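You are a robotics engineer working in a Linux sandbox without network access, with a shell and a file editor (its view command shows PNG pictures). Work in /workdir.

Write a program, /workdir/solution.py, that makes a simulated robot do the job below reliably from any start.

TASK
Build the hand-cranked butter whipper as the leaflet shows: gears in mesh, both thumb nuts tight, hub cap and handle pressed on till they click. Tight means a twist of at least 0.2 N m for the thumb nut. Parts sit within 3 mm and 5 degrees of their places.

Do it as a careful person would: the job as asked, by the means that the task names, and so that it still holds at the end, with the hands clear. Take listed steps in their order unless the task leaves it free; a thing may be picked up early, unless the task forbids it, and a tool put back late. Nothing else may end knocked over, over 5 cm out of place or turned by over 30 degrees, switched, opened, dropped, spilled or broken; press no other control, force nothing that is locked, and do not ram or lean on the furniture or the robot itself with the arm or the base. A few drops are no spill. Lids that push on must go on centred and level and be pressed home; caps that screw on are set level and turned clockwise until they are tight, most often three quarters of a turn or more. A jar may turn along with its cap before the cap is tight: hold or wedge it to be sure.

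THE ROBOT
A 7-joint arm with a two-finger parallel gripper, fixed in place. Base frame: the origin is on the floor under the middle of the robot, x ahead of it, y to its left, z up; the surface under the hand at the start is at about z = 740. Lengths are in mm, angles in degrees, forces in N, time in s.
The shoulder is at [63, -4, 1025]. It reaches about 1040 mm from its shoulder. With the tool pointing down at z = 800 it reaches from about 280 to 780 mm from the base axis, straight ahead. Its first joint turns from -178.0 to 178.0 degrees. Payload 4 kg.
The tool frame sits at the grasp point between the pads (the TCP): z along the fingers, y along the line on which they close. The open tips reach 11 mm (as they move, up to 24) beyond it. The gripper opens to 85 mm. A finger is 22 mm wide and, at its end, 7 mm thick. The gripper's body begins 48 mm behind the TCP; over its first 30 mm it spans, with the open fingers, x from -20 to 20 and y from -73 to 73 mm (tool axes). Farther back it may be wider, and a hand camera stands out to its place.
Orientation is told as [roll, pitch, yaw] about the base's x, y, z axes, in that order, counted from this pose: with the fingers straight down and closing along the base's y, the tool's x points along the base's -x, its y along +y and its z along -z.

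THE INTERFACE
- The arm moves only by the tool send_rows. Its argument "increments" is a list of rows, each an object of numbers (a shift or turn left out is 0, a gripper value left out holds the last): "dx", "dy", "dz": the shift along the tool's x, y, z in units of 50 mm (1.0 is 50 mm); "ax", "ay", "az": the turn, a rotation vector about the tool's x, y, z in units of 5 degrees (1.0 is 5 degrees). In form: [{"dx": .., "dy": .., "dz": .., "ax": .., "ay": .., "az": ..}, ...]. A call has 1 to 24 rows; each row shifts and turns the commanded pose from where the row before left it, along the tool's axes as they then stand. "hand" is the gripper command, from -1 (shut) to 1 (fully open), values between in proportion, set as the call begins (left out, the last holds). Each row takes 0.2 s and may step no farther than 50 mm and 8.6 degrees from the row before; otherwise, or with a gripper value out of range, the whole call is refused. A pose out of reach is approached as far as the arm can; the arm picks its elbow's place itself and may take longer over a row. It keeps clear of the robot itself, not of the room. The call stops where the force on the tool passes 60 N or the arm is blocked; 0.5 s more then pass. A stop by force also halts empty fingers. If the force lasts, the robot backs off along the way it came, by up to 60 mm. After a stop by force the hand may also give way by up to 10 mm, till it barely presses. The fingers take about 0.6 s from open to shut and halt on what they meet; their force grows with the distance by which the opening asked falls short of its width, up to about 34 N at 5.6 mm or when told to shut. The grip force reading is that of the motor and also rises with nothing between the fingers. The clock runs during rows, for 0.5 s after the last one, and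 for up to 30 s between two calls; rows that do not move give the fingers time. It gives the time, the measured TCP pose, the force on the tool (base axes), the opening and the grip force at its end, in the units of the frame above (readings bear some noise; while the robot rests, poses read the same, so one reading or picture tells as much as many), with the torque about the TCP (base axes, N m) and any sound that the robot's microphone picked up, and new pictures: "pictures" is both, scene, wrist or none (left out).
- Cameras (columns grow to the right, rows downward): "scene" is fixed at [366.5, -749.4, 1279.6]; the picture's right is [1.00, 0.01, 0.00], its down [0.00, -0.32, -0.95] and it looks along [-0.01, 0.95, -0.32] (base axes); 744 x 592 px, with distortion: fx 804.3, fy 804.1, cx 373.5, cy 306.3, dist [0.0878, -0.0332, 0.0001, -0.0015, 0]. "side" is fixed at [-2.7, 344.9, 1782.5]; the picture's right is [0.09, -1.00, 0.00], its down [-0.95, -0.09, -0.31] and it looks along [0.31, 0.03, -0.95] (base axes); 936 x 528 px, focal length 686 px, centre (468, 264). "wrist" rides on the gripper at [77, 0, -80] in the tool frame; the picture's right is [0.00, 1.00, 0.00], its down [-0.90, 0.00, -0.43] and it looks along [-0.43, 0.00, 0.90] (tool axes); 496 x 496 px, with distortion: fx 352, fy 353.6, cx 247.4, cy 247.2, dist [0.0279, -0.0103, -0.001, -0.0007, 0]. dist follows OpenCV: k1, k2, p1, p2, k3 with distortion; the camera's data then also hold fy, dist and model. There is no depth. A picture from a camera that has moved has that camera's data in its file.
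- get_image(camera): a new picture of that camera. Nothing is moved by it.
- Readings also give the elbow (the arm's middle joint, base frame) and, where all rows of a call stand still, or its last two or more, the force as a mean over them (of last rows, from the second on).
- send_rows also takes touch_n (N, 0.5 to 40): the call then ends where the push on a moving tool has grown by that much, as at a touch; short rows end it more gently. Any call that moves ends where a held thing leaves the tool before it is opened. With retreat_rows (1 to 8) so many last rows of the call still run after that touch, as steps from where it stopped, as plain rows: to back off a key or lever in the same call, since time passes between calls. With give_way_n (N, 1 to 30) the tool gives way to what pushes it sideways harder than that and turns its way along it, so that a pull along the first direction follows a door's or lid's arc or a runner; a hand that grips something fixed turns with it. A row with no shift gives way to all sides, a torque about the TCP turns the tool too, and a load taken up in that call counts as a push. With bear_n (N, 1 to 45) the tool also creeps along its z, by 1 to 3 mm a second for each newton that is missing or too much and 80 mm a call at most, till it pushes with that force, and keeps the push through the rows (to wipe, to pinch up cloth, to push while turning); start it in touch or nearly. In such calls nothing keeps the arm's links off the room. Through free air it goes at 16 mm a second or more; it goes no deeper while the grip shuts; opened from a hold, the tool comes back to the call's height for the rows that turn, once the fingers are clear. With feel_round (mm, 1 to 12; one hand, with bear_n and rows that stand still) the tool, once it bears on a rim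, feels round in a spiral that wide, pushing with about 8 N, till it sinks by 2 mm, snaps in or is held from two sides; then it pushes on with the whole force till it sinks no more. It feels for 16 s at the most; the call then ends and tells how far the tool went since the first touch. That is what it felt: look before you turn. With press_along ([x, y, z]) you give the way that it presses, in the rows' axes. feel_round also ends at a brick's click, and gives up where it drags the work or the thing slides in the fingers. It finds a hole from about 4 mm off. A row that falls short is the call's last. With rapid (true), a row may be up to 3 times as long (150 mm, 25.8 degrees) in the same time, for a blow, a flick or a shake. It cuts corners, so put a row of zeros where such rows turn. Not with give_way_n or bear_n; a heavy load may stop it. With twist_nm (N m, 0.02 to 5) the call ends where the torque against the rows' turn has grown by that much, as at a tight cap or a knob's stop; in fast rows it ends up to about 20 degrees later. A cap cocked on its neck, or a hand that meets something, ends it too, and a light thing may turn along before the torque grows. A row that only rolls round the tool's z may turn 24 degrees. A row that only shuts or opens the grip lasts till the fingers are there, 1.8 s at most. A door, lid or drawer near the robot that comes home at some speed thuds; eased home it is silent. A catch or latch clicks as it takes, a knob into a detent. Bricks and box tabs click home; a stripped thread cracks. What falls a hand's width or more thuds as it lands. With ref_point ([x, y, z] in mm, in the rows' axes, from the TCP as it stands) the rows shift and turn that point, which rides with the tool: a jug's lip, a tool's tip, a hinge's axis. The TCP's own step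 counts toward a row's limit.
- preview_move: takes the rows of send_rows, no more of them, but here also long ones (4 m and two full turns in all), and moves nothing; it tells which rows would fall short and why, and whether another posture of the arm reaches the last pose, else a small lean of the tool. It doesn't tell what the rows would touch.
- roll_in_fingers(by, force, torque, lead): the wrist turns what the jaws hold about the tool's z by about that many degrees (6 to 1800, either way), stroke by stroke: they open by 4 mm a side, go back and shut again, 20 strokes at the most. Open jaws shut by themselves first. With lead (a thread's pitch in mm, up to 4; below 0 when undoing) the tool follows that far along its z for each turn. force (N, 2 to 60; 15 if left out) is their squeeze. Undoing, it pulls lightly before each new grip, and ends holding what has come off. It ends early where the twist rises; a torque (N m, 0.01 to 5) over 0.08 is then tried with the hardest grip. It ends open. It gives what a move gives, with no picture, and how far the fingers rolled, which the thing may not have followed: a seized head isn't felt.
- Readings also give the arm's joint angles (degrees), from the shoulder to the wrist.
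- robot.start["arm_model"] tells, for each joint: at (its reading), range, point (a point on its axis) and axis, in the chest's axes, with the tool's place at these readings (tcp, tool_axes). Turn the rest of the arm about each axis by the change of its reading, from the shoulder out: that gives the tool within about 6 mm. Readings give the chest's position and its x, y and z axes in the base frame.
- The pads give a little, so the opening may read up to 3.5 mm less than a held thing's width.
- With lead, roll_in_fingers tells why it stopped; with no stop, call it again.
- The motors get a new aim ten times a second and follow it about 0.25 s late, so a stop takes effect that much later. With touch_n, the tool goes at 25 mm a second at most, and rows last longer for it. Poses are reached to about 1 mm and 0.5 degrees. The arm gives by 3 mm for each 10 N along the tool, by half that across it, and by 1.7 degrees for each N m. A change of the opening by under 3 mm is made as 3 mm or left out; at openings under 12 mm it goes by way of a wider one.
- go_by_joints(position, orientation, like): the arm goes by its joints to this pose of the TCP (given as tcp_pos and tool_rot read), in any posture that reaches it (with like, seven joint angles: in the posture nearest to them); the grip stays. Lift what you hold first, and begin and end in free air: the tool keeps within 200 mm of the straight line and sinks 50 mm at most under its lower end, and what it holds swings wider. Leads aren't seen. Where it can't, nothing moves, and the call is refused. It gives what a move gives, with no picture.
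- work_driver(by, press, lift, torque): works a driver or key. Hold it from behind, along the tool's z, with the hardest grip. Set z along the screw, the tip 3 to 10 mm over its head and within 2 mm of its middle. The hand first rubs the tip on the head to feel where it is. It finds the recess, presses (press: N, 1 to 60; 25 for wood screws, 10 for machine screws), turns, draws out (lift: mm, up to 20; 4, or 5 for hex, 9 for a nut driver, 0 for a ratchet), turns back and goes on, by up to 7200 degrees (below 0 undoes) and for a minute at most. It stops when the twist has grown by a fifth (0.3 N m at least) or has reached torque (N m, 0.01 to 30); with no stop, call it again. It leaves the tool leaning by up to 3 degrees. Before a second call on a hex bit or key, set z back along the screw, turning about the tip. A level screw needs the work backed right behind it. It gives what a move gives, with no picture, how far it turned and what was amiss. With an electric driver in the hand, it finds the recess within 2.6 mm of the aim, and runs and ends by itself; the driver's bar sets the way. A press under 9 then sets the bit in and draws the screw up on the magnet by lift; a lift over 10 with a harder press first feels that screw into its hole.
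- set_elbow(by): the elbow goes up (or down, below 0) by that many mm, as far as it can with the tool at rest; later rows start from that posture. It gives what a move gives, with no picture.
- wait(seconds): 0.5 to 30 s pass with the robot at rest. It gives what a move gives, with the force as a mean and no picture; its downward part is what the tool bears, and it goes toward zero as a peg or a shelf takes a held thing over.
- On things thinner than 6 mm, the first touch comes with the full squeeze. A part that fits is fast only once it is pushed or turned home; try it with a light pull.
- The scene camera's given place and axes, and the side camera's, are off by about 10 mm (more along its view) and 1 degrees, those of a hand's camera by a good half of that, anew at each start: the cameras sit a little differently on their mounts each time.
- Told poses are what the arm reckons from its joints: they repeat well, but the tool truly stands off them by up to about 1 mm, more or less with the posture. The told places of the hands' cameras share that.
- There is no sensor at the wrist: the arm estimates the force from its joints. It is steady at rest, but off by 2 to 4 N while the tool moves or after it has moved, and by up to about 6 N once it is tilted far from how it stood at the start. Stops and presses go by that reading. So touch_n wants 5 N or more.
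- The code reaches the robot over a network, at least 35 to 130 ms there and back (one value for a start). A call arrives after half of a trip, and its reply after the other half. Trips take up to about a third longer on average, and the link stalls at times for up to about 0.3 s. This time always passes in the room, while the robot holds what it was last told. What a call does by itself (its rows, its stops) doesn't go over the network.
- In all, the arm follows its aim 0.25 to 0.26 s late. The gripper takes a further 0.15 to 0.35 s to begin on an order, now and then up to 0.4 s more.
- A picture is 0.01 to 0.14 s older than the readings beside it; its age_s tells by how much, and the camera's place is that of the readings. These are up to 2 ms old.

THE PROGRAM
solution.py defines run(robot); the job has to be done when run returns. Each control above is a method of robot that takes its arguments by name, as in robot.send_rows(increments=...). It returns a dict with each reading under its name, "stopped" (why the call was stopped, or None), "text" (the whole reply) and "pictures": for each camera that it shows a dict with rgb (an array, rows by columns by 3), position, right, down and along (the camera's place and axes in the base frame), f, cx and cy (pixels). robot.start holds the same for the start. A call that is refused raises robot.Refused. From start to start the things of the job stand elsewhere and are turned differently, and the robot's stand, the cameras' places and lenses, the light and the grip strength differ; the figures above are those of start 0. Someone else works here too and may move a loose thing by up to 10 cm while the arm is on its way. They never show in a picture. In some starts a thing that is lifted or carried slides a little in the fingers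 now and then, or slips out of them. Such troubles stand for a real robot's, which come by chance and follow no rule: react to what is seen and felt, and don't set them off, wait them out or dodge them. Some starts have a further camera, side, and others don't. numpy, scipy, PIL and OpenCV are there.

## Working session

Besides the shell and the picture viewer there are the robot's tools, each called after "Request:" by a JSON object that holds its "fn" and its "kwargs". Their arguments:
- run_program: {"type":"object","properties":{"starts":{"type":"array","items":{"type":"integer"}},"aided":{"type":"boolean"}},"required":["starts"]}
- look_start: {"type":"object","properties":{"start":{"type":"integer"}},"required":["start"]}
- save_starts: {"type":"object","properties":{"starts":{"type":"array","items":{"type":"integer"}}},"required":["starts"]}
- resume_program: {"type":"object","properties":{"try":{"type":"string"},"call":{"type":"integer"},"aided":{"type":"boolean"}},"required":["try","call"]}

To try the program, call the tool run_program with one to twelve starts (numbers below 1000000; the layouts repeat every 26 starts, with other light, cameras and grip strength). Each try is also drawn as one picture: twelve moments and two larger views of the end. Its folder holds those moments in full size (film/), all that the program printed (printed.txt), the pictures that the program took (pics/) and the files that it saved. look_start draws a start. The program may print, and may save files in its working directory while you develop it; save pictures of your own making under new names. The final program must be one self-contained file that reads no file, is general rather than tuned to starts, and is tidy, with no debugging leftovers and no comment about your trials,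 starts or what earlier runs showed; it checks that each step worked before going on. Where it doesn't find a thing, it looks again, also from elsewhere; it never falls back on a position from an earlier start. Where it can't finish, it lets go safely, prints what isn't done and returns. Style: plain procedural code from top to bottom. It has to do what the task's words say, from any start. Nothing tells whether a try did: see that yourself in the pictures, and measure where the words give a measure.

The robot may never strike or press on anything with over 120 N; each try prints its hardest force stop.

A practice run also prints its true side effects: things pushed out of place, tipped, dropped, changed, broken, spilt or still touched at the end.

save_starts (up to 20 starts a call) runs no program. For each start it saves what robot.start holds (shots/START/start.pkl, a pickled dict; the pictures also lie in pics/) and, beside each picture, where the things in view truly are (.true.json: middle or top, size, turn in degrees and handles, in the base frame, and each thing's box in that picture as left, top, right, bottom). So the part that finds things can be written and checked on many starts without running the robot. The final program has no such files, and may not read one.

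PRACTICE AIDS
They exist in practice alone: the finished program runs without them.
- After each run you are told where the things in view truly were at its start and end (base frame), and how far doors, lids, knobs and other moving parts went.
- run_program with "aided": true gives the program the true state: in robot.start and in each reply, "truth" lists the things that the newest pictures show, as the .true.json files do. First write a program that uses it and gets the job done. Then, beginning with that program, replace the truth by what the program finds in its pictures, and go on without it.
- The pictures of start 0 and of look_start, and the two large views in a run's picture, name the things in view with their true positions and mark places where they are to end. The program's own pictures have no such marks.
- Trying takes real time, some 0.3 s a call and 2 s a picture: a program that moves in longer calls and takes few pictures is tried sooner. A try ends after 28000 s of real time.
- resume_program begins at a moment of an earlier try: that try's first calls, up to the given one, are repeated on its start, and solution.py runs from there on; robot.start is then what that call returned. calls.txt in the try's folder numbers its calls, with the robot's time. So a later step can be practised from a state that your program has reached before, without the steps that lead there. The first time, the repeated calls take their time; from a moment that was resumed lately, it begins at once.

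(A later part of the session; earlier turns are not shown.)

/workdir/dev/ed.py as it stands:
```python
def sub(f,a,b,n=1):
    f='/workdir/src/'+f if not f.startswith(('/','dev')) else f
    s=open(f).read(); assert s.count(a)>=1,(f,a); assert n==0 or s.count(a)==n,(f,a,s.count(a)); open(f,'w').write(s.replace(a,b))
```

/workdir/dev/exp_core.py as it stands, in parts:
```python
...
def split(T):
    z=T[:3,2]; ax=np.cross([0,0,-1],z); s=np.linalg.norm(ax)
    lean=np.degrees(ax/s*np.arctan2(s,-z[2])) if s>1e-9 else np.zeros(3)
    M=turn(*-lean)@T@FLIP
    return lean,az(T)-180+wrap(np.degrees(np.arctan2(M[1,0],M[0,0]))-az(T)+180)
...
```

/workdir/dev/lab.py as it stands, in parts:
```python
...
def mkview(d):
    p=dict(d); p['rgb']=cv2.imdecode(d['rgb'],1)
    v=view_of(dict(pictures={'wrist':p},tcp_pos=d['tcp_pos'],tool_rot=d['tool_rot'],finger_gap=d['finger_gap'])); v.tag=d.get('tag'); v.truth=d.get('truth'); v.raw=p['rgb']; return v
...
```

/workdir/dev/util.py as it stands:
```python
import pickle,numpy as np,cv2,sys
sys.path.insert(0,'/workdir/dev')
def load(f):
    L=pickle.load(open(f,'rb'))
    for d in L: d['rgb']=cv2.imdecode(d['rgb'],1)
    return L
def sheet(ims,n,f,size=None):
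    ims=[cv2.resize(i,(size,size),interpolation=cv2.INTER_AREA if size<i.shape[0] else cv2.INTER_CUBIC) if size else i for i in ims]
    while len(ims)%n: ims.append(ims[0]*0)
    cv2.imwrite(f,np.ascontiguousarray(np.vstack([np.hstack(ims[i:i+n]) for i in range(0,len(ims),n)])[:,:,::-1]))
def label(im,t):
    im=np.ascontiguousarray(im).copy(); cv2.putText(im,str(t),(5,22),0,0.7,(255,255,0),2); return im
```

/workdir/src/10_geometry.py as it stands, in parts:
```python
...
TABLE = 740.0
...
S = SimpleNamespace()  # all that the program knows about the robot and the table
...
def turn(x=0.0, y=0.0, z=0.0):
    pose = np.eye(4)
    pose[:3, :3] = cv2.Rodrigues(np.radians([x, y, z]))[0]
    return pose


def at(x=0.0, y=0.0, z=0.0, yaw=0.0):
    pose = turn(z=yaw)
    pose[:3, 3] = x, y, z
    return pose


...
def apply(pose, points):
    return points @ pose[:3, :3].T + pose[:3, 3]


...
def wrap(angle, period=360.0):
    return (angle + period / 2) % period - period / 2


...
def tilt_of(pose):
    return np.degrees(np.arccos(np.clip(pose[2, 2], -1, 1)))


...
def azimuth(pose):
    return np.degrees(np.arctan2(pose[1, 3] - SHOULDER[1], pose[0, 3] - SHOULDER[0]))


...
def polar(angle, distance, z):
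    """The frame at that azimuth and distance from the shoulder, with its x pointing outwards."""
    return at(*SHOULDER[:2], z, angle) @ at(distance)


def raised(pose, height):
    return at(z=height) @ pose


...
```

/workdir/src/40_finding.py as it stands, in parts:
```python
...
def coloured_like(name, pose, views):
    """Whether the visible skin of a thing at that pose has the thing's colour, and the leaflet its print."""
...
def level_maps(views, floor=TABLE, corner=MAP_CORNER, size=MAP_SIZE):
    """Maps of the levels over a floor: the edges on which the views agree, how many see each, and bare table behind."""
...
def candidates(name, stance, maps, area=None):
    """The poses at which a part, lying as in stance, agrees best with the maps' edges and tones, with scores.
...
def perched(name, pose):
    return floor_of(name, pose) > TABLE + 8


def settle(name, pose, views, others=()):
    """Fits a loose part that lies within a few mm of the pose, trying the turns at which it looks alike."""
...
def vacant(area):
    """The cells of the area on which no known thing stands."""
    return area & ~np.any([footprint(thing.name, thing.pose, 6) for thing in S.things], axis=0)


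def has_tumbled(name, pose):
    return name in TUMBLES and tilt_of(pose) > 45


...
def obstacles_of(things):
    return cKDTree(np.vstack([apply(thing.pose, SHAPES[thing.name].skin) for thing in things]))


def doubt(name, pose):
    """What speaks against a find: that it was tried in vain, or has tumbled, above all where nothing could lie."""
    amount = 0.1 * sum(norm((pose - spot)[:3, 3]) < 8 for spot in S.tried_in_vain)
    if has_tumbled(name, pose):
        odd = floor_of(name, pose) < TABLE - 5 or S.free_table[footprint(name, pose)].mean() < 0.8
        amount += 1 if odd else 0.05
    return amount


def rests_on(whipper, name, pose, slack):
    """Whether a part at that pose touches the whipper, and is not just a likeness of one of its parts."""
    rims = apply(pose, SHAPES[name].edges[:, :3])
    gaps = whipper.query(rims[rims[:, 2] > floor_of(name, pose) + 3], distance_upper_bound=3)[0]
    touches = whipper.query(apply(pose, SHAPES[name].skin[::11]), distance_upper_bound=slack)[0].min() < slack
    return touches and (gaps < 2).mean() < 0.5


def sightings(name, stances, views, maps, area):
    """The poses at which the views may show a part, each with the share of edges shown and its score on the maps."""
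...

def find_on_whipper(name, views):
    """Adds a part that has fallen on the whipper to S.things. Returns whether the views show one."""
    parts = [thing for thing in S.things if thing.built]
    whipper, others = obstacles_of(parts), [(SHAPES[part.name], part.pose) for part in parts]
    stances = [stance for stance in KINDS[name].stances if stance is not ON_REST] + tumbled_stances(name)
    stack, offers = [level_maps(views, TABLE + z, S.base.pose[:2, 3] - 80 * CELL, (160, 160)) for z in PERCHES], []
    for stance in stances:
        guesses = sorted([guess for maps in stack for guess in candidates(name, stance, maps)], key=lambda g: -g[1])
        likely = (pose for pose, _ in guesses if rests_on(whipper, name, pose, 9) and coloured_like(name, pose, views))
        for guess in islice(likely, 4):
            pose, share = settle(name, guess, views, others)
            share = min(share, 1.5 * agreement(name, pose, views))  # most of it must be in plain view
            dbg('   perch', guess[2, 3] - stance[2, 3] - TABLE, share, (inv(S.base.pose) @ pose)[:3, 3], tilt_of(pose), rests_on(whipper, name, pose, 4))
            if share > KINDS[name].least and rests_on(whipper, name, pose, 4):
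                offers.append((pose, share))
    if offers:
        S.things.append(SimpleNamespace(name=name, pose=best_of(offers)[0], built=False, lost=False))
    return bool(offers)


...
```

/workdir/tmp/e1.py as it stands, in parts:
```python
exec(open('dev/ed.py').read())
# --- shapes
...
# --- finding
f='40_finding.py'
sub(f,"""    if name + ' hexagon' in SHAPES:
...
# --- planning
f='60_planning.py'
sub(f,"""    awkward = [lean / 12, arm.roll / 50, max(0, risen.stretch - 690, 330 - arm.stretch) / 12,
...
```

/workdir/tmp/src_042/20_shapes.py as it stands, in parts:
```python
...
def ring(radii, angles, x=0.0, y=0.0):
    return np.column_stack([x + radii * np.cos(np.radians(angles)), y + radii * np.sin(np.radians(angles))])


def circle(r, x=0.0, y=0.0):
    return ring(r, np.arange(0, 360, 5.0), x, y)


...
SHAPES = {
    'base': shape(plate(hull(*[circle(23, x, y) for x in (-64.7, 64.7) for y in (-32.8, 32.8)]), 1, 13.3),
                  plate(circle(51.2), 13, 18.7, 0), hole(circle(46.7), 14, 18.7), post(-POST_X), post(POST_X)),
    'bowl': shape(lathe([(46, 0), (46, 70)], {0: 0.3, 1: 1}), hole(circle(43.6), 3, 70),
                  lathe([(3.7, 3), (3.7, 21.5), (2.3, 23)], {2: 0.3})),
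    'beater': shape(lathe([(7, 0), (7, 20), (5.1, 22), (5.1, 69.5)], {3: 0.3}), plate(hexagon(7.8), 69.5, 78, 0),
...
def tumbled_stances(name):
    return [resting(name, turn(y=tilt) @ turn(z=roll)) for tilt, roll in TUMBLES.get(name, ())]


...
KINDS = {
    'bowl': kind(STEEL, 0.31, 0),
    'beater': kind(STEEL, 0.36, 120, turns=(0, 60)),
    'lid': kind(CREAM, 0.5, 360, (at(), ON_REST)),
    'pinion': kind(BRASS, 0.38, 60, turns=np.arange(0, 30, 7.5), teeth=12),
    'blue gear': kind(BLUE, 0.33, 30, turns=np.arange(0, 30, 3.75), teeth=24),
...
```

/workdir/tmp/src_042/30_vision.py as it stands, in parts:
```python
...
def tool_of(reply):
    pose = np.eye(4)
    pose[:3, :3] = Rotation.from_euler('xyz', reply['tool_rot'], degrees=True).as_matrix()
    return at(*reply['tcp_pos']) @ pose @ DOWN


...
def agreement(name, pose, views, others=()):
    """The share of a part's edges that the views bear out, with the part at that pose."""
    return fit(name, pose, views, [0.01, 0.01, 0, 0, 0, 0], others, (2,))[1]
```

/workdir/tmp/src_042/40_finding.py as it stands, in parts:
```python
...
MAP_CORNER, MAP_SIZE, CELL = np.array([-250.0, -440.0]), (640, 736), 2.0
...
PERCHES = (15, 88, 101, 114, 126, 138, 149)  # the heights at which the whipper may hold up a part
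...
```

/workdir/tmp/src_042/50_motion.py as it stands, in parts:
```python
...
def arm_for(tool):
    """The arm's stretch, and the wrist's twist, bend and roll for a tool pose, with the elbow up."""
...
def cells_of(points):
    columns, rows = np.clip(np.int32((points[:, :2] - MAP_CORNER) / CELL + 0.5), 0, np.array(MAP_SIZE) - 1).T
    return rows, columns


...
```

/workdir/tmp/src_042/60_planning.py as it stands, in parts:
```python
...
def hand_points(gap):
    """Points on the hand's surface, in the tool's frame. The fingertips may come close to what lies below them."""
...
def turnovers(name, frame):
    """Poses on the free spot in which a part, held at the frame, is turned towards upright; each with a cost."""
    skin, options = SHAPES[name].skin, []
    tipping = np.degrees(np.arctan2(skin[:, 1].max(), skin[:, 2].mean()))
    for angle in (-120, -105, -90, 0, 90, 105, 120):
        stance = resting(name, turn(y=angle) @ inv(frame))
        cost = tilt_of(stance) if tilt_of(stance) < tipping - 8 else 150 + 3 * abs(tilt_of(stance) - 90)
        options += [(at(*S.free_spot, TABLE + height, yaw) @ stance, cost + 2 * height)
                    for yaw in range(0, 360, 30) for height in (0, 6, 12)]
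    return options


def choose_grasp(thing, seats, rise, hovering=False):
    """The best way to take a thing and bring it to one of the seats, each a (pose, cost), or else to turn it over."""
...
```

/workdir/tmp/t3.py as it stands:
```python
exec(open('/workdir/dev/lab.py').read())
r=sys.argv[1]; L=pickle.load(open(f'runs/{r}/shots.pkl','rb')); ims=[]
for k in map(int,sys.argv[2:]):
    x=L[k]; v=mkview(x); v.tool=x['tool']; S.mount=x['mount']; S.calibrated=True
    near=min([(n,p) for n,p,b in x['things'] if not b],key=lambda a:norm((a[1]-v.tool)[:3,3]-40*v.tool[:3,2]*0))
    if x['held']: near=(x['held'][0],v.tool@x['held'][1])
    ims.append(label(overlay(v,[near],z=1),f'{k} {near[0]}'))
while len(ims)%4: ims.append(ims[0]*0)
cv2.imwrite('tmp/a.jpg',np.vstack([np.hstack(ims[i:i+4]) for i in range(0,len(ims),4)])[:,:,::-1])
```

```bash
cd /workdir && cat > tmp/w3.py <<'E'
exec(open('/workdir/dev/lab.py').read())
def getv(L,k):
    v=mkview(L[k]); v.tool=L[k]['tool']; return v
r,name,ks='042_start306','crank',range(83,88)
L=pickle.load(open(f'runs/{r}/shots.pkl','rb'))
vars(S).update(pickle.load(open(sorted(glob.glob(f'runs/{r}/state_*.pkl'),key=lambda f:int(f.split('_')[-1][:-4]))[0],'rb'))[1])
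S.things=[SimpleNamespace(name=a,pose=p,built=b,lost=False) for a,p,b in L[ks[-1]]['things']]; S.base=S.things[0]
views=[getv(L,k) for k in ks]
parts = [thing for thing in S.things if thing.built]
whipper, others = obstacles_of(parts), [(SHAPES[part.name], part.pose) for part in parts]
stance=KINDS[name].stances[0]
stack=[level_maps(views, TABLE + z, S.base.pose[:2, 3] - 80 * CELL, (160, 160)) for z in PERCHES]
guesses = sorted([guess for maps in stack for guess in candidates(name, stance, maps)], key=lambda g: -g[1])
likely = (pose for pose, _ in guesses if rests_on(whipper, name, pose, 9) and coloured_like(name, pose, views))
for g in islice(likely,4):
    mid=g@at(*SHAPES[name].skin.mean(0))
    for lean in [(0,0),*ring(20,np.arange(0,360,90))]:
        p,s=settle(name,mid@turn(*lean)@inv(mid)@g,views,others)
        print((inv(S.base.pose)@g)[:3,3],np.round(lean),'->',round(s,2),(inv(S.base.pose)@p)[:3,3],round(tilt_of(p)),(inv(S.base.pose)@p)[:3,2])
cv2.imwrite('tmp/a.jpg',np.hstack([v.raw for v in views[1:]])[:,:,::-1])
E
python tmp/w3.py
```

```text
[ 26.33   3.67 138.  ] [0 0] -> 0.28 [ 24.93   0.02 138.23] 12 [0.05 0.21 0.98]
[ 26.33   3.67 138.  ] [20.  0.] -> 0.21 [ 24.9    4.35 137.39] 8 [ 0.06 -0.12  0.99]
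[ 26.33   3.67 138.  ] [ 0. 20.] -> 0.6 [ 23.99   1.53 146.72] 26 [0.28 0.34 0.9 ]
[ 26.33   3.67 138.  ] [-20.   0.] -> 0.3 [ 25.34  -0.92 138.04] 16 [0.02 0.28 0.96]
[ 26.33   3.67 138.  ] [ -0. -20.] -> 0.2 [ 27.92   2.62 130.79] 16 [-0.28 -0.05  0.96]
[ 24.5    3.47 149.  ] [0 0] -> 0.28 [ 25.86   2.59 144.63] 10 [0.05 0.16 0.99]
[ 24.5    3.47 149.  ] [20.  0.] -> 0.22 [ 25.11   4.73 146.21] 15 [-0.05 -0.26  0.96]
[ 24.5    3.47 149.  ] [ 0. 20.] -> 0.19 [ 23.15   2.63 152.09] 22 [0.35 0.12 0.93]
[ 24.5    3.47 149.  ] [-20.   0.] -> 0.33 [ 25.65   1.51 146.82] 22 [0.12 0.36 0.93]
[ 24.5    3.47 149.  ] [ -0. -20.] -> 0.21 [ 29.43   5.12 140.94] 17 [-0.28 -0.1   0.95]
[ 27.73   5.65 149.  ] [0 0] -> 0.19 [ 25.73   3.06 145.09] 9 [0.08 0.13 0.99]
[ 27.73   5.65 149.  ] [20.  0.] -> 0.19 [ 27.3    2.4  147.06] 16 [-0.04  0.27  0.96]
[ 27.73   5.65 149.  ] [ 0. 20.] -> 0.13 [ 27.62   3.91 157.81] 19 [-0.31 -0.1   0.94]
[ 27.73   5.65 149.  ] [-20.   0.] -> 0.14 [ 26.74   5.69 149.3 ] 18 [ 0.12 -0.29  0.95]
[ 27.73   5.65 149.  ] [ -0. -20.] -> 0.19 [ 24.5    3.01 145.1 ] 15 [0.22 0.14 0.97]
[ 26.26   4.29 138.  ] [0 0] -> 0.18 [ 26.82   3.97 143.63] 2 [-0.04  0.01  1.  ]
[ 26.26   4.29 138.  ] [20.  0.] -> 0.12 [ 25.51   1.71 136.16] 17 [-0.06  0.28  0.96]
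[ 26.26   4.29 138.  ] [ 0. 20.] -> 0.17 [ 29.21   4.4  145.73] 19 [-0.32 -0.05  0.95]
[ 26.26   4.29 138.  ] [-20.   0.] -> 0.16 [ 25.43   7.83 142.16] 20 [ 0.08 -0.33  0.94]
[ 26.26   4.29 138.  ] [ -0. -20.] -> 0.12 [ 22.87   3.47 130.83] 22 [0.36 0.1  0.93]
```

View /workdir/tmp/a.jpg

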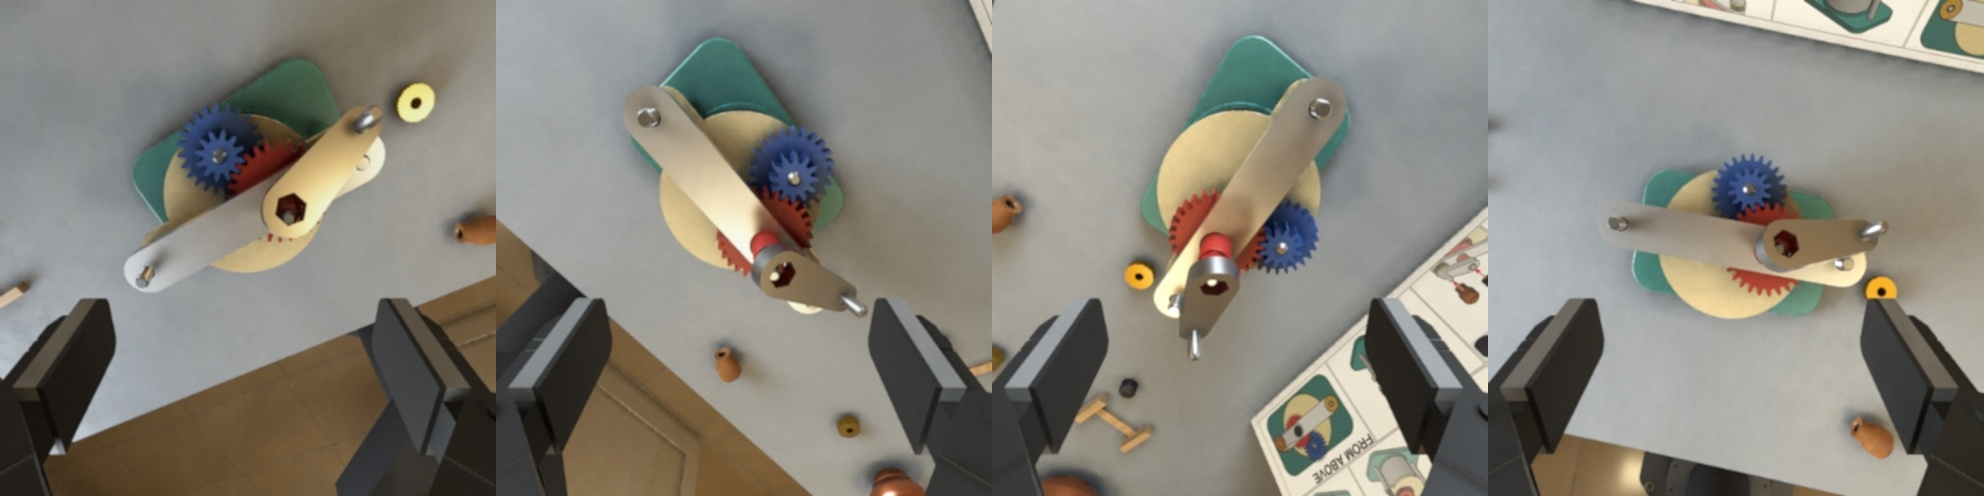

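```bash
cd /workdir && python - <<'E'
exec(open('dev/ed.py').read())
F='40_finding.py'
sub(F,'''        for guess in islice(likely, 4):
''','''        starts = list(islice(likely, 4))
        for guess in starts + [pose for start in starts[:2] if stance is stances[0] for pose in askew(name, start)]:
''')
sub(F,'''            share = min(share, 1.5 * agreement(name, pose, views))  # most of it must be in plain view
''','''            share = min(share, 1.5 * agreement(name, pose, views)) - doubt(name, pose)  # most must be in plain view
''')
sub(F,'''def find_on_whipper(name, views):''','''def askew(name, pose):
    """The pose, tipped to four sides about the part's middle."""
    middle = pose @ at(*SHAPES[name].skin.mean(0))
    return [middle @ turn(*lean) @ inv(middle) @ pose for lean in ring(20, np.arange(0, 360, 90))]


def find_on_whipper(name, views):''')
sub(F,'''    if has_tumbled(name, pose):
        odd =''','''    if has_tumbled(name, pose) and perched(name, pose):
        amount += 0.1
    elif has_tumbled(name, pose):
        odd =''')
E
cat > tmp/w4.py <<'E'
exec(open('/workdir/dev/lab.py').read())
r,k='042_start311',100
L=pickle.load(open(f'runs/{r}/shots.pkl','rb'))
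vars(S).update(pickle.load(open(sorted(glob.glob(f'runs/{r}/state_*.pkl'),key=lambda f:int(f.split('_')[-1][:-4]))[0],'rb'))[1])
S.things=[SimpleNamespace(name=a,pose=p,built=b,lost=False) for a,p,b in L[k]['things']]; S.base=S.things[0]; S.held=None; S.aim=L[k]['tool']
for name in sys.argv[1:]:
  for rad in (480,560,640):
    spot=polar(27,rad,TABLE); S.free_spot=polar(27,560,TABLE)[:2,3]; out=[]
    for yaw in range(0,360,30):
        th=SimpleNamespace(name=name,pose=spot@turn(z=yaw)@tumbled_stances(name)[0],built=False,lost=False); S.things=[S.base,th]
        p=choose_grasp(th,None,25); top=wrap(np.degrees(np.arctan2(th.pose[1,2],th.pose[0,2]))-27)
        out.append(f'{top:.0f}:{p.cost:.0f}/{tilt_of(p.seat):.0f}({180-tilt_of(th.pose@p.grasp):.0f},{180-tilt_of(p.seat@p.grasp):.0f})')
    print(name,rad,' '.join(out),flush=True)
E
(timeout 500 python tmp/w4.py nut cap > tmp/o1.txt 2>&1 & timeout 500 python tmp/w4.py sleeve pinion > tmp/o2.txt 2>&1; wait); cat tmp/o1.txt tmp/o2.txt; grep -E "turn over|free spot" runs/042_start311/log.txt | head -14
```

```text
nut 480 0:66/0(33,60) 30:66/0(47,45) 60:64/0(47,45) 90:66/0(33,60) 120:64/0(56,35) 150:73/0(33,60) 180:157/90(15,0) -150:73/0(33,60) -120:64/0(56,35) -90:64/0(47,45) -60:64/0(47,45) -30:71/0(33,60)
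nut 560 0:157/90(15,0) 30:66/0(33,60) 60:64/0(47,45) 90:64/0(47,45) 120:66/0(56,35) 150:72/0(47,45) 180:68/0(45,45) -150:72/0(47,45) -120:70/0(45,45) -90:66/0(33,60) -60:157/90(15,0) -30:77/0(30,60)
nut 640 0:157/90(15,0) 30:157/90(15,0) 60:66/0(33,60) 90:64/0(47,45) 120:63/0(56,35) 150:64/0(47,45) 180:68/0(45,45) -150:78/0(30,60) -120:158/90(15,0) -90:160/90(21,15) -60:158/90(15,0) -30:158/90(15,0)
cap 480 0:67/0(33,60) 30:67/0(33,60) 60:67/0(33,60) 90:67/0(33,60) 120:66/0(56,35) 150:74/0(33,60) 180:156/90(15,0) -150:74/0(33,60) -120:66/0(56,35) -90:67/0(33,60) -60:67/0(33,60) -30:71/0(33,60)
cap 560 0:156/90(15,0) 30:67/0(33,60) 60:67/0(33,60) 90:67/0(33,60) 120:67/0(56,35) 150:75/0(33,60) 180:77/0(55,35) -150:75/0(33,60) -120:72/0(33,60) -90:67/0(33,60) -60:157/90(15,0) -30:77/0(30,60)
cap 640 0:156/90(15,0) 30:156/90(15,0) 60:67/0(33,60) 90:67/0(33,60) 120:65/0(56,35) 150:71/0(33,60) 180:72/0(55,35) -150:75/0(30,60) -120:157/90(15,0) -90:159/90(15,0) -60:157/90(15,0) -30:157/90(15,0)
sleeve 480 0:51/0(33,60) 30:51/0(33,60) 60:49/0(47,45) 90:51/0(33,60) 120:50/0(56,35) 150:58/0(33,60) 180:156/90(15,0) -150:58/0(33,60) -120:50/0(56,35) -90:49/0(47,45) -60:49/0(47,45) -30:68/0(26,68)
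sleeve 560 0:68/0(26,68) 30:51/0(33,60) 60:49/0(47,45) 90:49/0(47,45) 120:53/0(47,45) 150:57/0(47,45) 180:55/0(45,45) -150:57/0(47,45) -120:56/0(33,60) -90:51/0(33,60) -60:156/90(15,0) -30:63/0(30,60)
sleeve 640 0:156/90(15,0) 30:76/0(26,68) 60:51/0(33,60) 90:49/0(47,45) 120:49/0(56,35) 150:49/0(47,45) 180:55/0(45,45) -150:65/0(30,60) -120:82/0(26,68) -90:93/0(22,68) -60:78/0(26,68) -30:95/0(26,68)
pinion 480 0:69/0(33,60) 30:69/0(33,60) 60:69/0(33,60) 90:69/0(33,60) 120:68/0(56,35) 150:77/0(33,60) 180:157/90(15,0) -150:77/0(33,60) -120:68/0(56,35) -90:69/0(33,60) -60:69/0(33,60) -30:73/0(33,60)
pinion 560 0:157/90(15,0) 30:69/0(33,60) 60:69/0(33,60) 90:70/0(33,60) 120:70/0(56,35) 150:78/0(33,60) 180:96/0(56,35) -150:78/0(33,60) -120:75/0(33,60) -90:70/0(33,60) -60:157/90(15,0) -30:157/90(15,0)
pinion 640 0:157/90(15,0) 30:157/90(15,0) 60:70/0(33,60) 90:70/0(33,60) 120:67/0(56,35) 150:73/0(33,60) 180:84/0(56,35) -150:84/0(33,60) -120:158/90(15,0) -90:160/90(21,15) -60:97/0(33,60) -30:157/90(15,0)
175   free spot [668. 374.] 100.0
175   turn over nut 207.08 180.0 -> 90.0 leans 30.0 60.0
191   free spot [210. 626.] 100.0
191   turn over nut 73.03 90.0 -> 0.0 leans 46.92 45.0
217   free spot [210. 626.] 100.0
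217   turn over nut 158.82 90.0 -> 90.0 leans 21.09 15.0
231   free spot [668. 374.] 100.0
231   turn over nut 158.61 90.0 -> 90.0 leans 21.09 15.0
245   free spot [210. 626.] 100.0
245   turn over nut 158.85 90.0 -> 90.0 leans 21.09 15.0
259   free spot [668. 374.] 100.0
259   turn over nut 158.62 90.0 -> 90.0 leans 21.09 15.0
274   free spot [210. 626.] 100.0
274   turn over nut 158.83 90.0 -> 90.0 leans 21.09 15.0
```

```bash
cd /workdir && python - <<'E'
exec(open('dev/ed.py').read())
sub('60_planning.py','''        cost = tilt_of(stance) if tilt_of(stance) < tipping - 8 else 150 + 3 * abs(tilt_of(stance) - 90)
        options += [(at(*S.free_spot, TABLE + height, yaw) @ stance, cost + 2 * height)
                    for yaw in range(0, 360, 30) for height in (0, 6, 12)]
''','''        for pose in [at(*S.free_spot, TABLE, yaw) @ stance for yaw in range(0, 360, 30)]:
            cost = tilt_of(pose)
            if cost > tipping - 8:  # it is half way there, and best lies with its top aslant towards the robot
                heading = np.degrees(np.arctan2(pose[1, 2], pose[0, 2])) - azimuth(pose)
                cost = 150 + 3 * abs(cost - 90) + abs(wrap(heading - 135)) / 3
            options += [(raised(pose, height), cost + 2 * height) for height in (0, 6, 12)]
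''')
E
sed -n '/DROP lid/,$p' runs/042_start301/log.txt | cut -c1-220 | head -70; python tmp/t3.py 042_start301 36 37 39 40 52 55 56 57
```

```text
49 DROP lid 23/29 from [-17.7  45.2 205.5] tilt 0.8 shot 32 truth [(array([-64., 135.,  25.]), 167)]
49 TROUBLE lid it slipped out of the fingers
50   whipper 32 0.7 [-0.2  0.3  0. ] 0.27
53 found again lid [224.1 546.  770. ] tilt 151.94 from [351.6 486.7 945.2]
53   free spot [552. 224.] 74.3
53   turn over lid 150.47 151.94 -> 72.88 leans 49.24 45.0
53 lid plan 150.47 [228.  600.7 821. ] lean 49.24 rolls 13.03 38.94
54   confirm lid 36 0.84 [-0.3  0.3 -0.3] -0.22
57   around 37 left 0.12 0.46 [ 0.2 -0.2  0.1] [ 0.2 -0.3  0.9]
58 TROUBLE lid the fingers did not close on it
61   whipper 38 0.7 [ 0.2 -0.4  0. ] -0.27
61   free spot [552. 224.] 74.3
61   turn over lid 151.15 152.92 -> 73.24 leans 48.89 45.0
61 lid plan 151.15 [227.4 601.2 820.7] lean 48.89 rolls 13.44 38.94
62   confirm lid 39 0.85 [-0.3 -0.2 -0.1] -0.14
65   around 40 left 0.54 0.46 [0.3 0.2 0. ] [0.3 0.5 1.2]
66 TROUBLE lid the fingers did not close on it
69   whipper 41 0.71 [-0.2  0.5  0. ] 0.05
69   free spot [552. 224.] 74.3
69   turn over lid 151.7 153.34 -> 73.4 leans 48.75 45.0
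69 lid plan 151.7 [227.  601.1 820.6] lean 48.75 rolls 13.59 38.94
70   confirm lid 42 0.81 [-0.2 -0.1 -0.4] -0.15
73   around 43 left 0.17 0.46 [0.2 0.1 0. ] [0.3 0.2 0.7]
74 TROUBLE lid the fingers did not close on it
77   whipper 44 0.71 [ 0.1 -0.4  0. ] -0.05
77   free spot [552. 224.] 74.3
77   turn over lid 152.2 153.74 -> 73.55 leans 48.61 45.0
77 lid plan 152.2 [226.8 601.  820.4] lean 48.61 rolls 13.73 38.95
78   confirm lid 45 0.84 [-0.2  0.2  0.1] -0.0
81   around 46 left 0.53 0.42 [0.1 0.1 0. ] [-0.3  0.8  1.1]
82 TROUBLE lid the fingers did not close on it
85   whipper 47 0.71 [-0.   0.1  0. ] 0.08
85   free spot [552. 224.] 74.3
85   turn over lid 152.31 153.93 -> 73.59 leans 48.54 45.0
85 lid plan 152.31 [226.4 601.3 820.4] lean 48.54 rolls 13.83 38.94
86   confirm lid 48 0.82 [ 0.1 -0.1  0.2] 0.07
89   around 49 left -0.13 0.46 [0.  0.1 0.1] [-0.5  0.5  0.3]
90 TROUBLE lid the fingers did not close on it
93   whipper 50 0.69 [-0.2 -0.1  0. ] -0.06
93   free spot [552. 224.] 74.3
93   turn over lid 152.31 154.26 -> 73.53 leans 48.38 45.0
93 lid plan 152.31 [226.2 601.2 820.2] lean 48.38 rolls 14.15 38.93
94   confirm lid 51 0.3 [ 3.7 -1.5 -0.5] 1.19
94 TROUBLE lid it is no longer where it was
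97   whipper 52 0.71 [0.1 0.2 0. ] -0.02
100 found again lid [227.8 543.6 770.2] tilt 151.62 from [223.2 546.1 769.5]
100   free spot [552. 224.] 74.3
100   turn over lid 158.2 151.62 -> 72.8 leans 31.35 68.0
100 lid plan 158.2 [239.4 601.3 822.7] lean 31.35 rolls -129.59 -147.04
102   confirm lid 56 0.89 [-0.5  0.3 -0.4] 0.07
105   around 57 left -0.78 0.8 [ 0.  -0.2  0. ] [ 0.3 -0.2 -0.5]
106    STOPPED stopped in row 1: the held thing left the tool; the commanded pose is now the measured one
106 TROUBLE lid stopped in row 1: the held thing left the tool; the commanded pose is now the measured one
110   whipper 58 0.7 [-0.  -0.1  0. ] -0.05
110   free spot [552. 224.] 74.3
110   turn over lid 150.62 151.65 -> 72.88 leans 33.43 65.0
110 lid plan 150.62 [229.6 470.4 845. ] lean 33.43 rolls 15.96 41.84
111    STOPPED stopped in row 15: the force on the tool passed its limit at 60 N (the readings are from after the stop); the 
111 TROUBLE lid stopped in row 15: the force on the tool passed its limit at 60 N (the readings are from after the stop); the commanded pose is now the measured one
```

View /workdir/tmp/a.jpg

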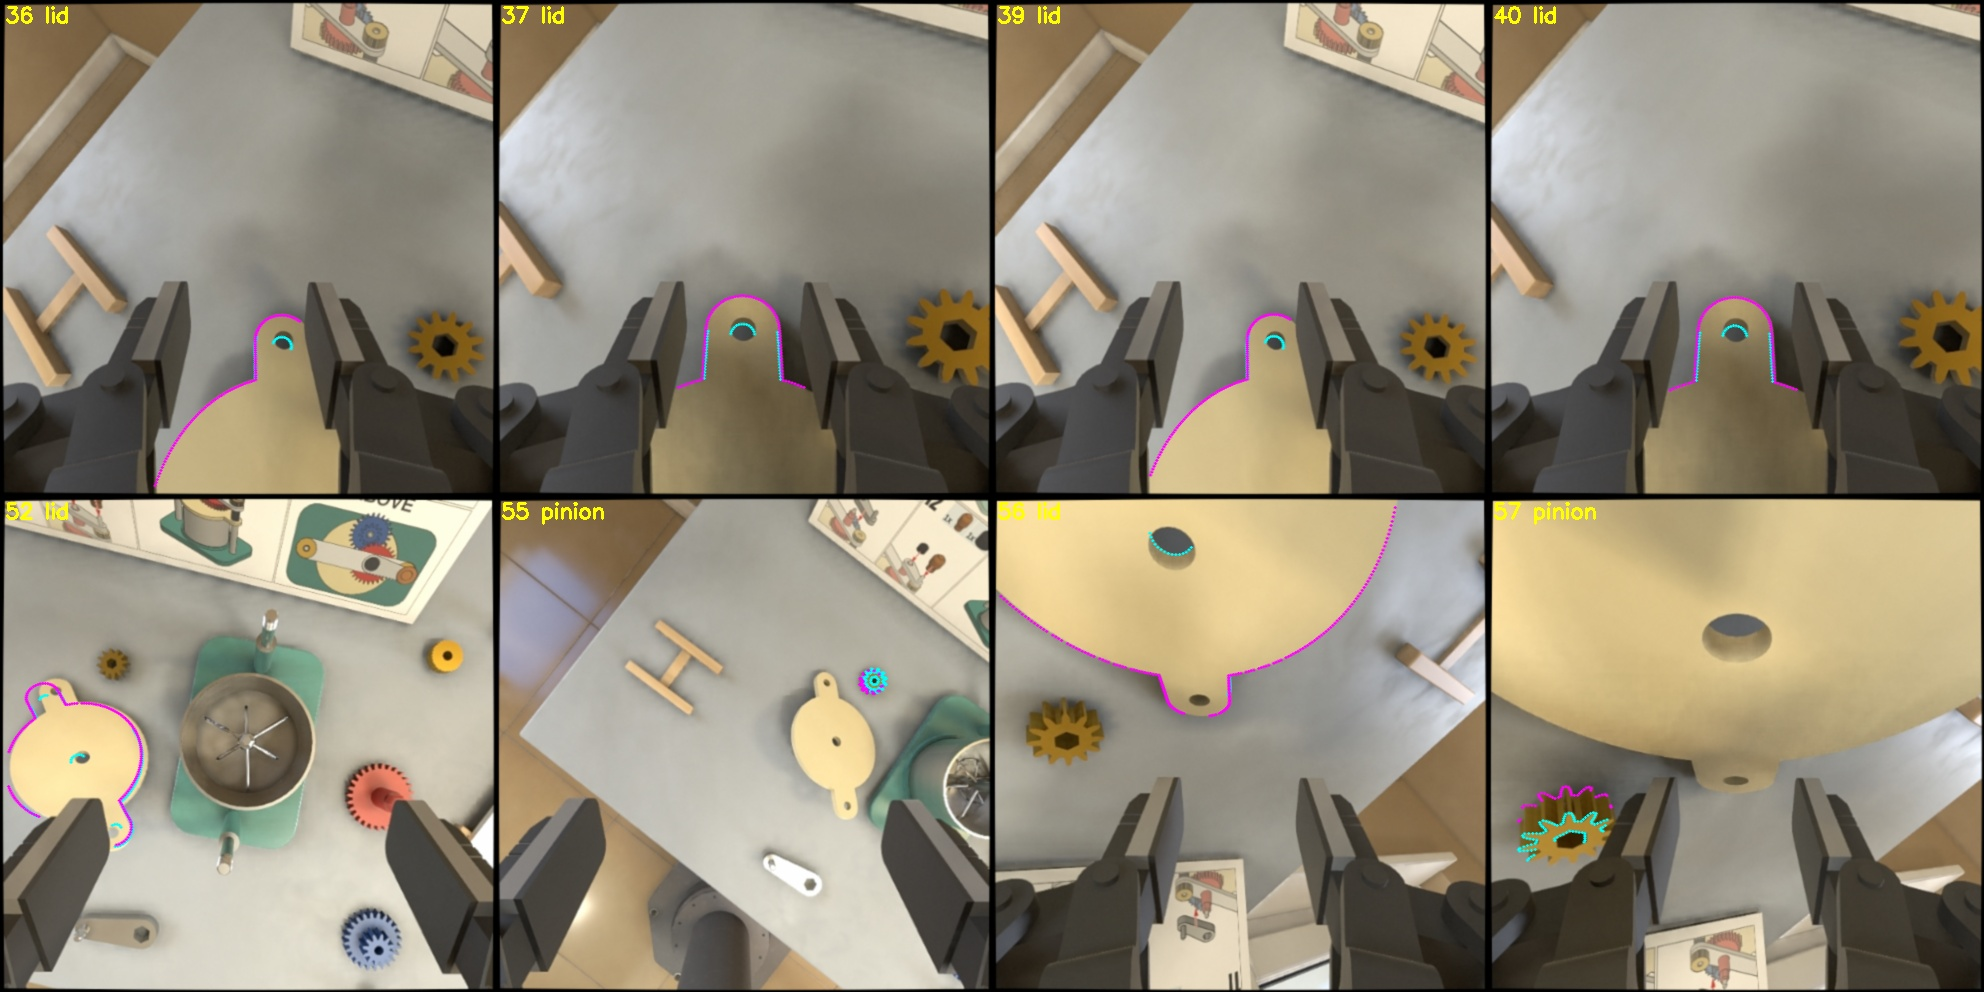

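```bash
cd /workdir && cat > tmp/w5.py <<'E'
exec(open('/workdir/dev/lab.py').read())
r='042_start301'
T=pickle.load(open(f'runs/{r}/trace.pkl','rb'))
for i in list(range(108,len(T))): print(i,{k:T[i][k] for k in ('tcp_pos','tool_rot','joint angles','contact_force','ft_torque','finger_gap')},str(T[i]['stopped'])[:60])
L=pickle.load(open(f'runs/{r}/shots.pkl','rb')); print(len(L))
vars(S).update(pickle.load(open(sorted(glob.glob(f'runs/{r}/state_*.pkl'),key=lambda f:int(f.split('_')[-1][:-4]))[0],'rb'))[1])
S.things=[SimpleNamespace(name=a,pose=p,built=b,lost=False) for a,p,b in L[58]['things']]; S.base=S.things[0]
tool=tool_of(T[111]); print(tool, arm_for(tool))
for t in S.things: print(t.name,t.pose[:3,3],obstacles_of([t]).query(apply(tool,hand_points(38)))[0].min().round())
print(S.foreign.query(apply(tool,hand_points(38)))[0].min())
E
python tmp/w5.py; tail -5 runs/042_start301/calls.txt | cut -c1-300; ls runs/042_start301 runs/042_start301/film
```

```text
108 {'tcp_pos': [239.8, 602.2, 973.2], 'tool_rot': [24.6, -20.1, 72.7], 'joint angles': [69.0, 37.7, 16.6, 75.9, -45.0, 63.1, -140.0], 'contact_force': [2.1, 0.5, 0.1], 'ft_torque': [-0.24, 0.11, 0.0], 'finger_gap': 16.0} None
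109 {'tcp_pos': [324.8, 472.1, 966.9], 'tool_rot': [-11.2, 21.2, -141.7], 'joint angles': [56.7, 21.2, -2.6, 101.1, -4.2, 34.2, -15.6], 'contact_force': [0.4, 0.2, 1.7], 'ft_torque': [-0.19, 0.06, -0.02], 'finger_gap': 84.8} None
110 {'tcp_pos': [337.0, 459.8, 965.3], 'tool_rot': [-0.2, 25.0, -120.8], 'joint angles': [54.6, 20.3, -5.2, 103.5, 2.9, 31.3, -1.9], 'contact_force': [1.0, 2.9, -0.8], 'ft_torque': [-0.43, 0.17, -0.09], 'finger_gap': 84.8} None
111 {'tcp_pos': [228.3, 471.2, 850.2], 'tool_rot': [-25.1, 22.6, -108.3], 'joint angles': [31.3, 39.2, -29.6, 110.0, -30.9, 25.3, 50.8], 'contact_force': [2.7, 2.1, 2.3], 'ft_torque': [-0.44, 0.17, 0.2], 'finger_gap': 38.4} stopped in row 15: the force on the tool passed its limit at
112 {'tcp_pos': [228.6, 471.0, 850.3], 'tool_rot': [-25.2, 22.6, -108.3], 'joint angles': [31.2, 39.2, -29.7, 110.0, -30.9, 25.3, 50.8], 'contact_force': [2.6, 2.0, 2.4], 'ft_torque': [-0.43, 0.15, 0.19], 'finger_gap': 44.5} None
113 {'tcp_pos': [229.6, 470.2, 972.7], 'tool_rot': [-25.1, 22.6, -108.3], 'joint angles': [31.9, 25.3, -27.1, 102.1, -27.6, 44.7, 39.4], 'contact_force': [0.9, 0.7, 0.4], 'ft_torque': [-0.16, 0.05, -0.03], 'finger_gap': 44.5} None
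59
[[  0.29   0.91  -0.29 228.3 ]
 [  0.88  -0.13   0.46 471.2 ]
 [  0.38  -0.39  -0.84 850.2 ]
 [  0.     0.     0.     1.  ]] namespace(stretch=np.float64(426.13187265366014), twist=np.float64(58.39770444699426), bend=np.float64(37.44717629746658), roll=np.float64(73.9617675351187))
base [351.57 485.63 740.  ] 5.0
pinion [283.74 605.41 739.7 ] 134.0
beater [351.57 485.47 760.  ] 58.0
bowl [351.62 485.46 754.  ] 38.0
leaflet [375.27 654.08 743.58] 222.0
lid [227.3  543.92 769.81] 31.0
128.03693295670408
110 355.6 s send_rows
111 357.3 s send_rows
112 369.6 s send_rows
113 371.4 s send_rows
114 374.1 s send_rows
runs/042_start301:
calls.txt
film
film.png
log.txt
pics
printed.txt
shots.pkl
solution.py
state_19.pkl
state_30.pkl
state_41.pkl
trace.pkl

runs/042_start301/film:
00_0s.png
01_17s.png
02_38s.png
03_71s.png
04_92s.png
05_115s.png
06_141s.png
07_192s.png
08_230s.png
09_261s.png
10_318s.png
11_374s.png
```

```bash
cd /workdir && cat > tmp/w6.py <<'E'
exec(open('/workdir/dev/lab.py').read())
def getv(L,k):
    v=mkview(L[k]); v.tool=L[k]['tool']; return v
r='042_start304'; L=pickle.load(open(f'runs/{r}/shots.pkl','rb'))
vars(S).update(pickle.load(open(sorted(glob.glob(f'runs/{r}/state_*.pkl'),key=lambda f:int(f.split('_')[-1][:-4]))[0],'rb'))[1])
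S.things=[SimpleNamespace(name=a,pose=p,built=b,lost=False) for a,p,b in L[53]['things']]; S.base=S.things[0]; S.tried_in_vain=[]
for t in S.things: print(t.name,t.pose[:3,3])
print([(t['name'],t['centre'],t.get('tilt')) for k in (53,54,55) for t in L[k]['truth'] if 'sleeve' in t['name']])
pos=np.array([[491,564,749.]])
for ks in (range(53,56),[*range(53,56),*range(61,75)]):
    V=[getv(L,k) for k in ks]; maps=level_maps(V); area=vacant(S.free_table)&(maps.seen[0]>1.5)
    print('area',area[cells_of(pos)],S.free_table[cells_of(pos)],S.open_table[cells_of(pos)],maps.seen[0][cells_of(pos)])
    st=tumbled_stances('sleeve')[0]
    for p,s in candidates('sleeve',st,maps,area)[:5]: print('  cand',p[:3,3],s,coloured_like('sleeve',p,V))
    for p,s,sc in sightings('sleeve',[at(),st],V,maps,area): print('  sight',p[:3,3],tilt_of(p),s,doubt('sleeve',p),sc)
ims=[getv(L,k).raw for k in (53,54,55)]
m=np.dstack([S.free_table*255,area*255,S.open_table*120]).astype(np.uint8); r_,c_=cells_of(pos); cv2.circle(m,(int(c_[0]),int(r_[0])),6,(0,0,255),1)
ims.append(cv2.resize(m[r_[0]-100:r_[0]+100,c_[0]-100:c_[0]+100],(496,496)))
cv2.imwrite('tmp/a.jpg',np.hstack(ims)[:,:,::-1])
E
python tmp/w6.py
```

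```text
base [339.51 590.17 740.  ]
sleeve [275.72 318.8  739.97]
bar [566.36 356.77 751.37]
lid [339.55 591.05 824.  ]
pinion [339.63 591.27 830.  ]
blue gear [350.56 556.86 830.3 ]
red gear [318.43 581.09 843.  ]
beater [340.17 589.72 760.  ]
bowl [339.75 590.24 754.  ]
leaflet [432.52 681.94 742.71]
[('black spacer sleeve', [491.0, 564.0, 749.0], 90), ('black spacer sleeve', [276.0, 318.0, 753.0], 0), ('black spacer sleeve', [491.0, 564.0, 749.0], 90), ('black spacer sleeve', [276.0, 318.0, 753.0], 0), ('black spacer sleeve', [491.0, 564.0, 749.0], 90), ('black spacer sleeve', [276.0, 318.0, 753.0], 0)]
area [ True] [ True] [ True] [3.]
  cand [497.26 558.4  749.  ] 1.003339409828186 True
  cand [412.44 690.33 749.  ] 0.7444838285446167 True
  cand [469.38 547.93 749.  ] 0.40594130754470825 False
  cand [693.94 605.28 749.  ] 0.3792438507080078 False
  cand [384.51 680.63 749.  ] 0.37799155712127686 True
  sight [488.92 570.24 740.07] 0.0 0.2764011053816263 0.0 0.6180704236030579
  sight [404.19 684.   740.03] 0.0 0.07385549141674067 0.0 0.38029539585113525
  sight [678.69 616.79 739.99] 0.0 0.19765224945120313 0.0 0.1788875162601471
  sight [485.   560.99 740.07] 0.0 0.2546835876381888 0.0 0.16725867986679077
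  sight [482.89 574.61 748.88] 90.0 0.7518184888454948 1.0 1.003339409828186
  sight [399.82 669.65 748.99] 90.0 0.15078144063208862 1.0 0.7444838285446167
  sight [387.02 682.54 749.  ] 90.0 0.12195790567931196 1.0 0.37799155712127686
  sight [408.62 661.17 749.  ] 90.0 0.1987756581551143 1.0 0.31432193517684937
area [ True] [ True] [ True] [8.]
  cand [497.26 558.4  749.  ] 0.9878042936325073 True
  cand [393.81 671.48 749.  ] 0.5291731357574463 True
  cand [469.38 547.93 749.  ] 0.43909287452697754 False
  cand [653.78 310.56 749.  ] 0.30923306941986084 False
  cand [ 902.79 -282.28  749.  ] 0.2820186913013458 False
  sight [485.93 566.97 739.95] 0.0 0.26873986580427206 0.0 0.5804520845413208
  sight [404.19 689.07 740.03] 0.0 0.09595557458976983 0.0 0.3737657964229584
  sight [483.06 574.45 748.59] 90.0 0.7622691428447774 1.0 0.9878042936325073
  sight [395.62 674.87 748.93] 90.0 0.14153106797292778 1.0 0.5291731357574463
```

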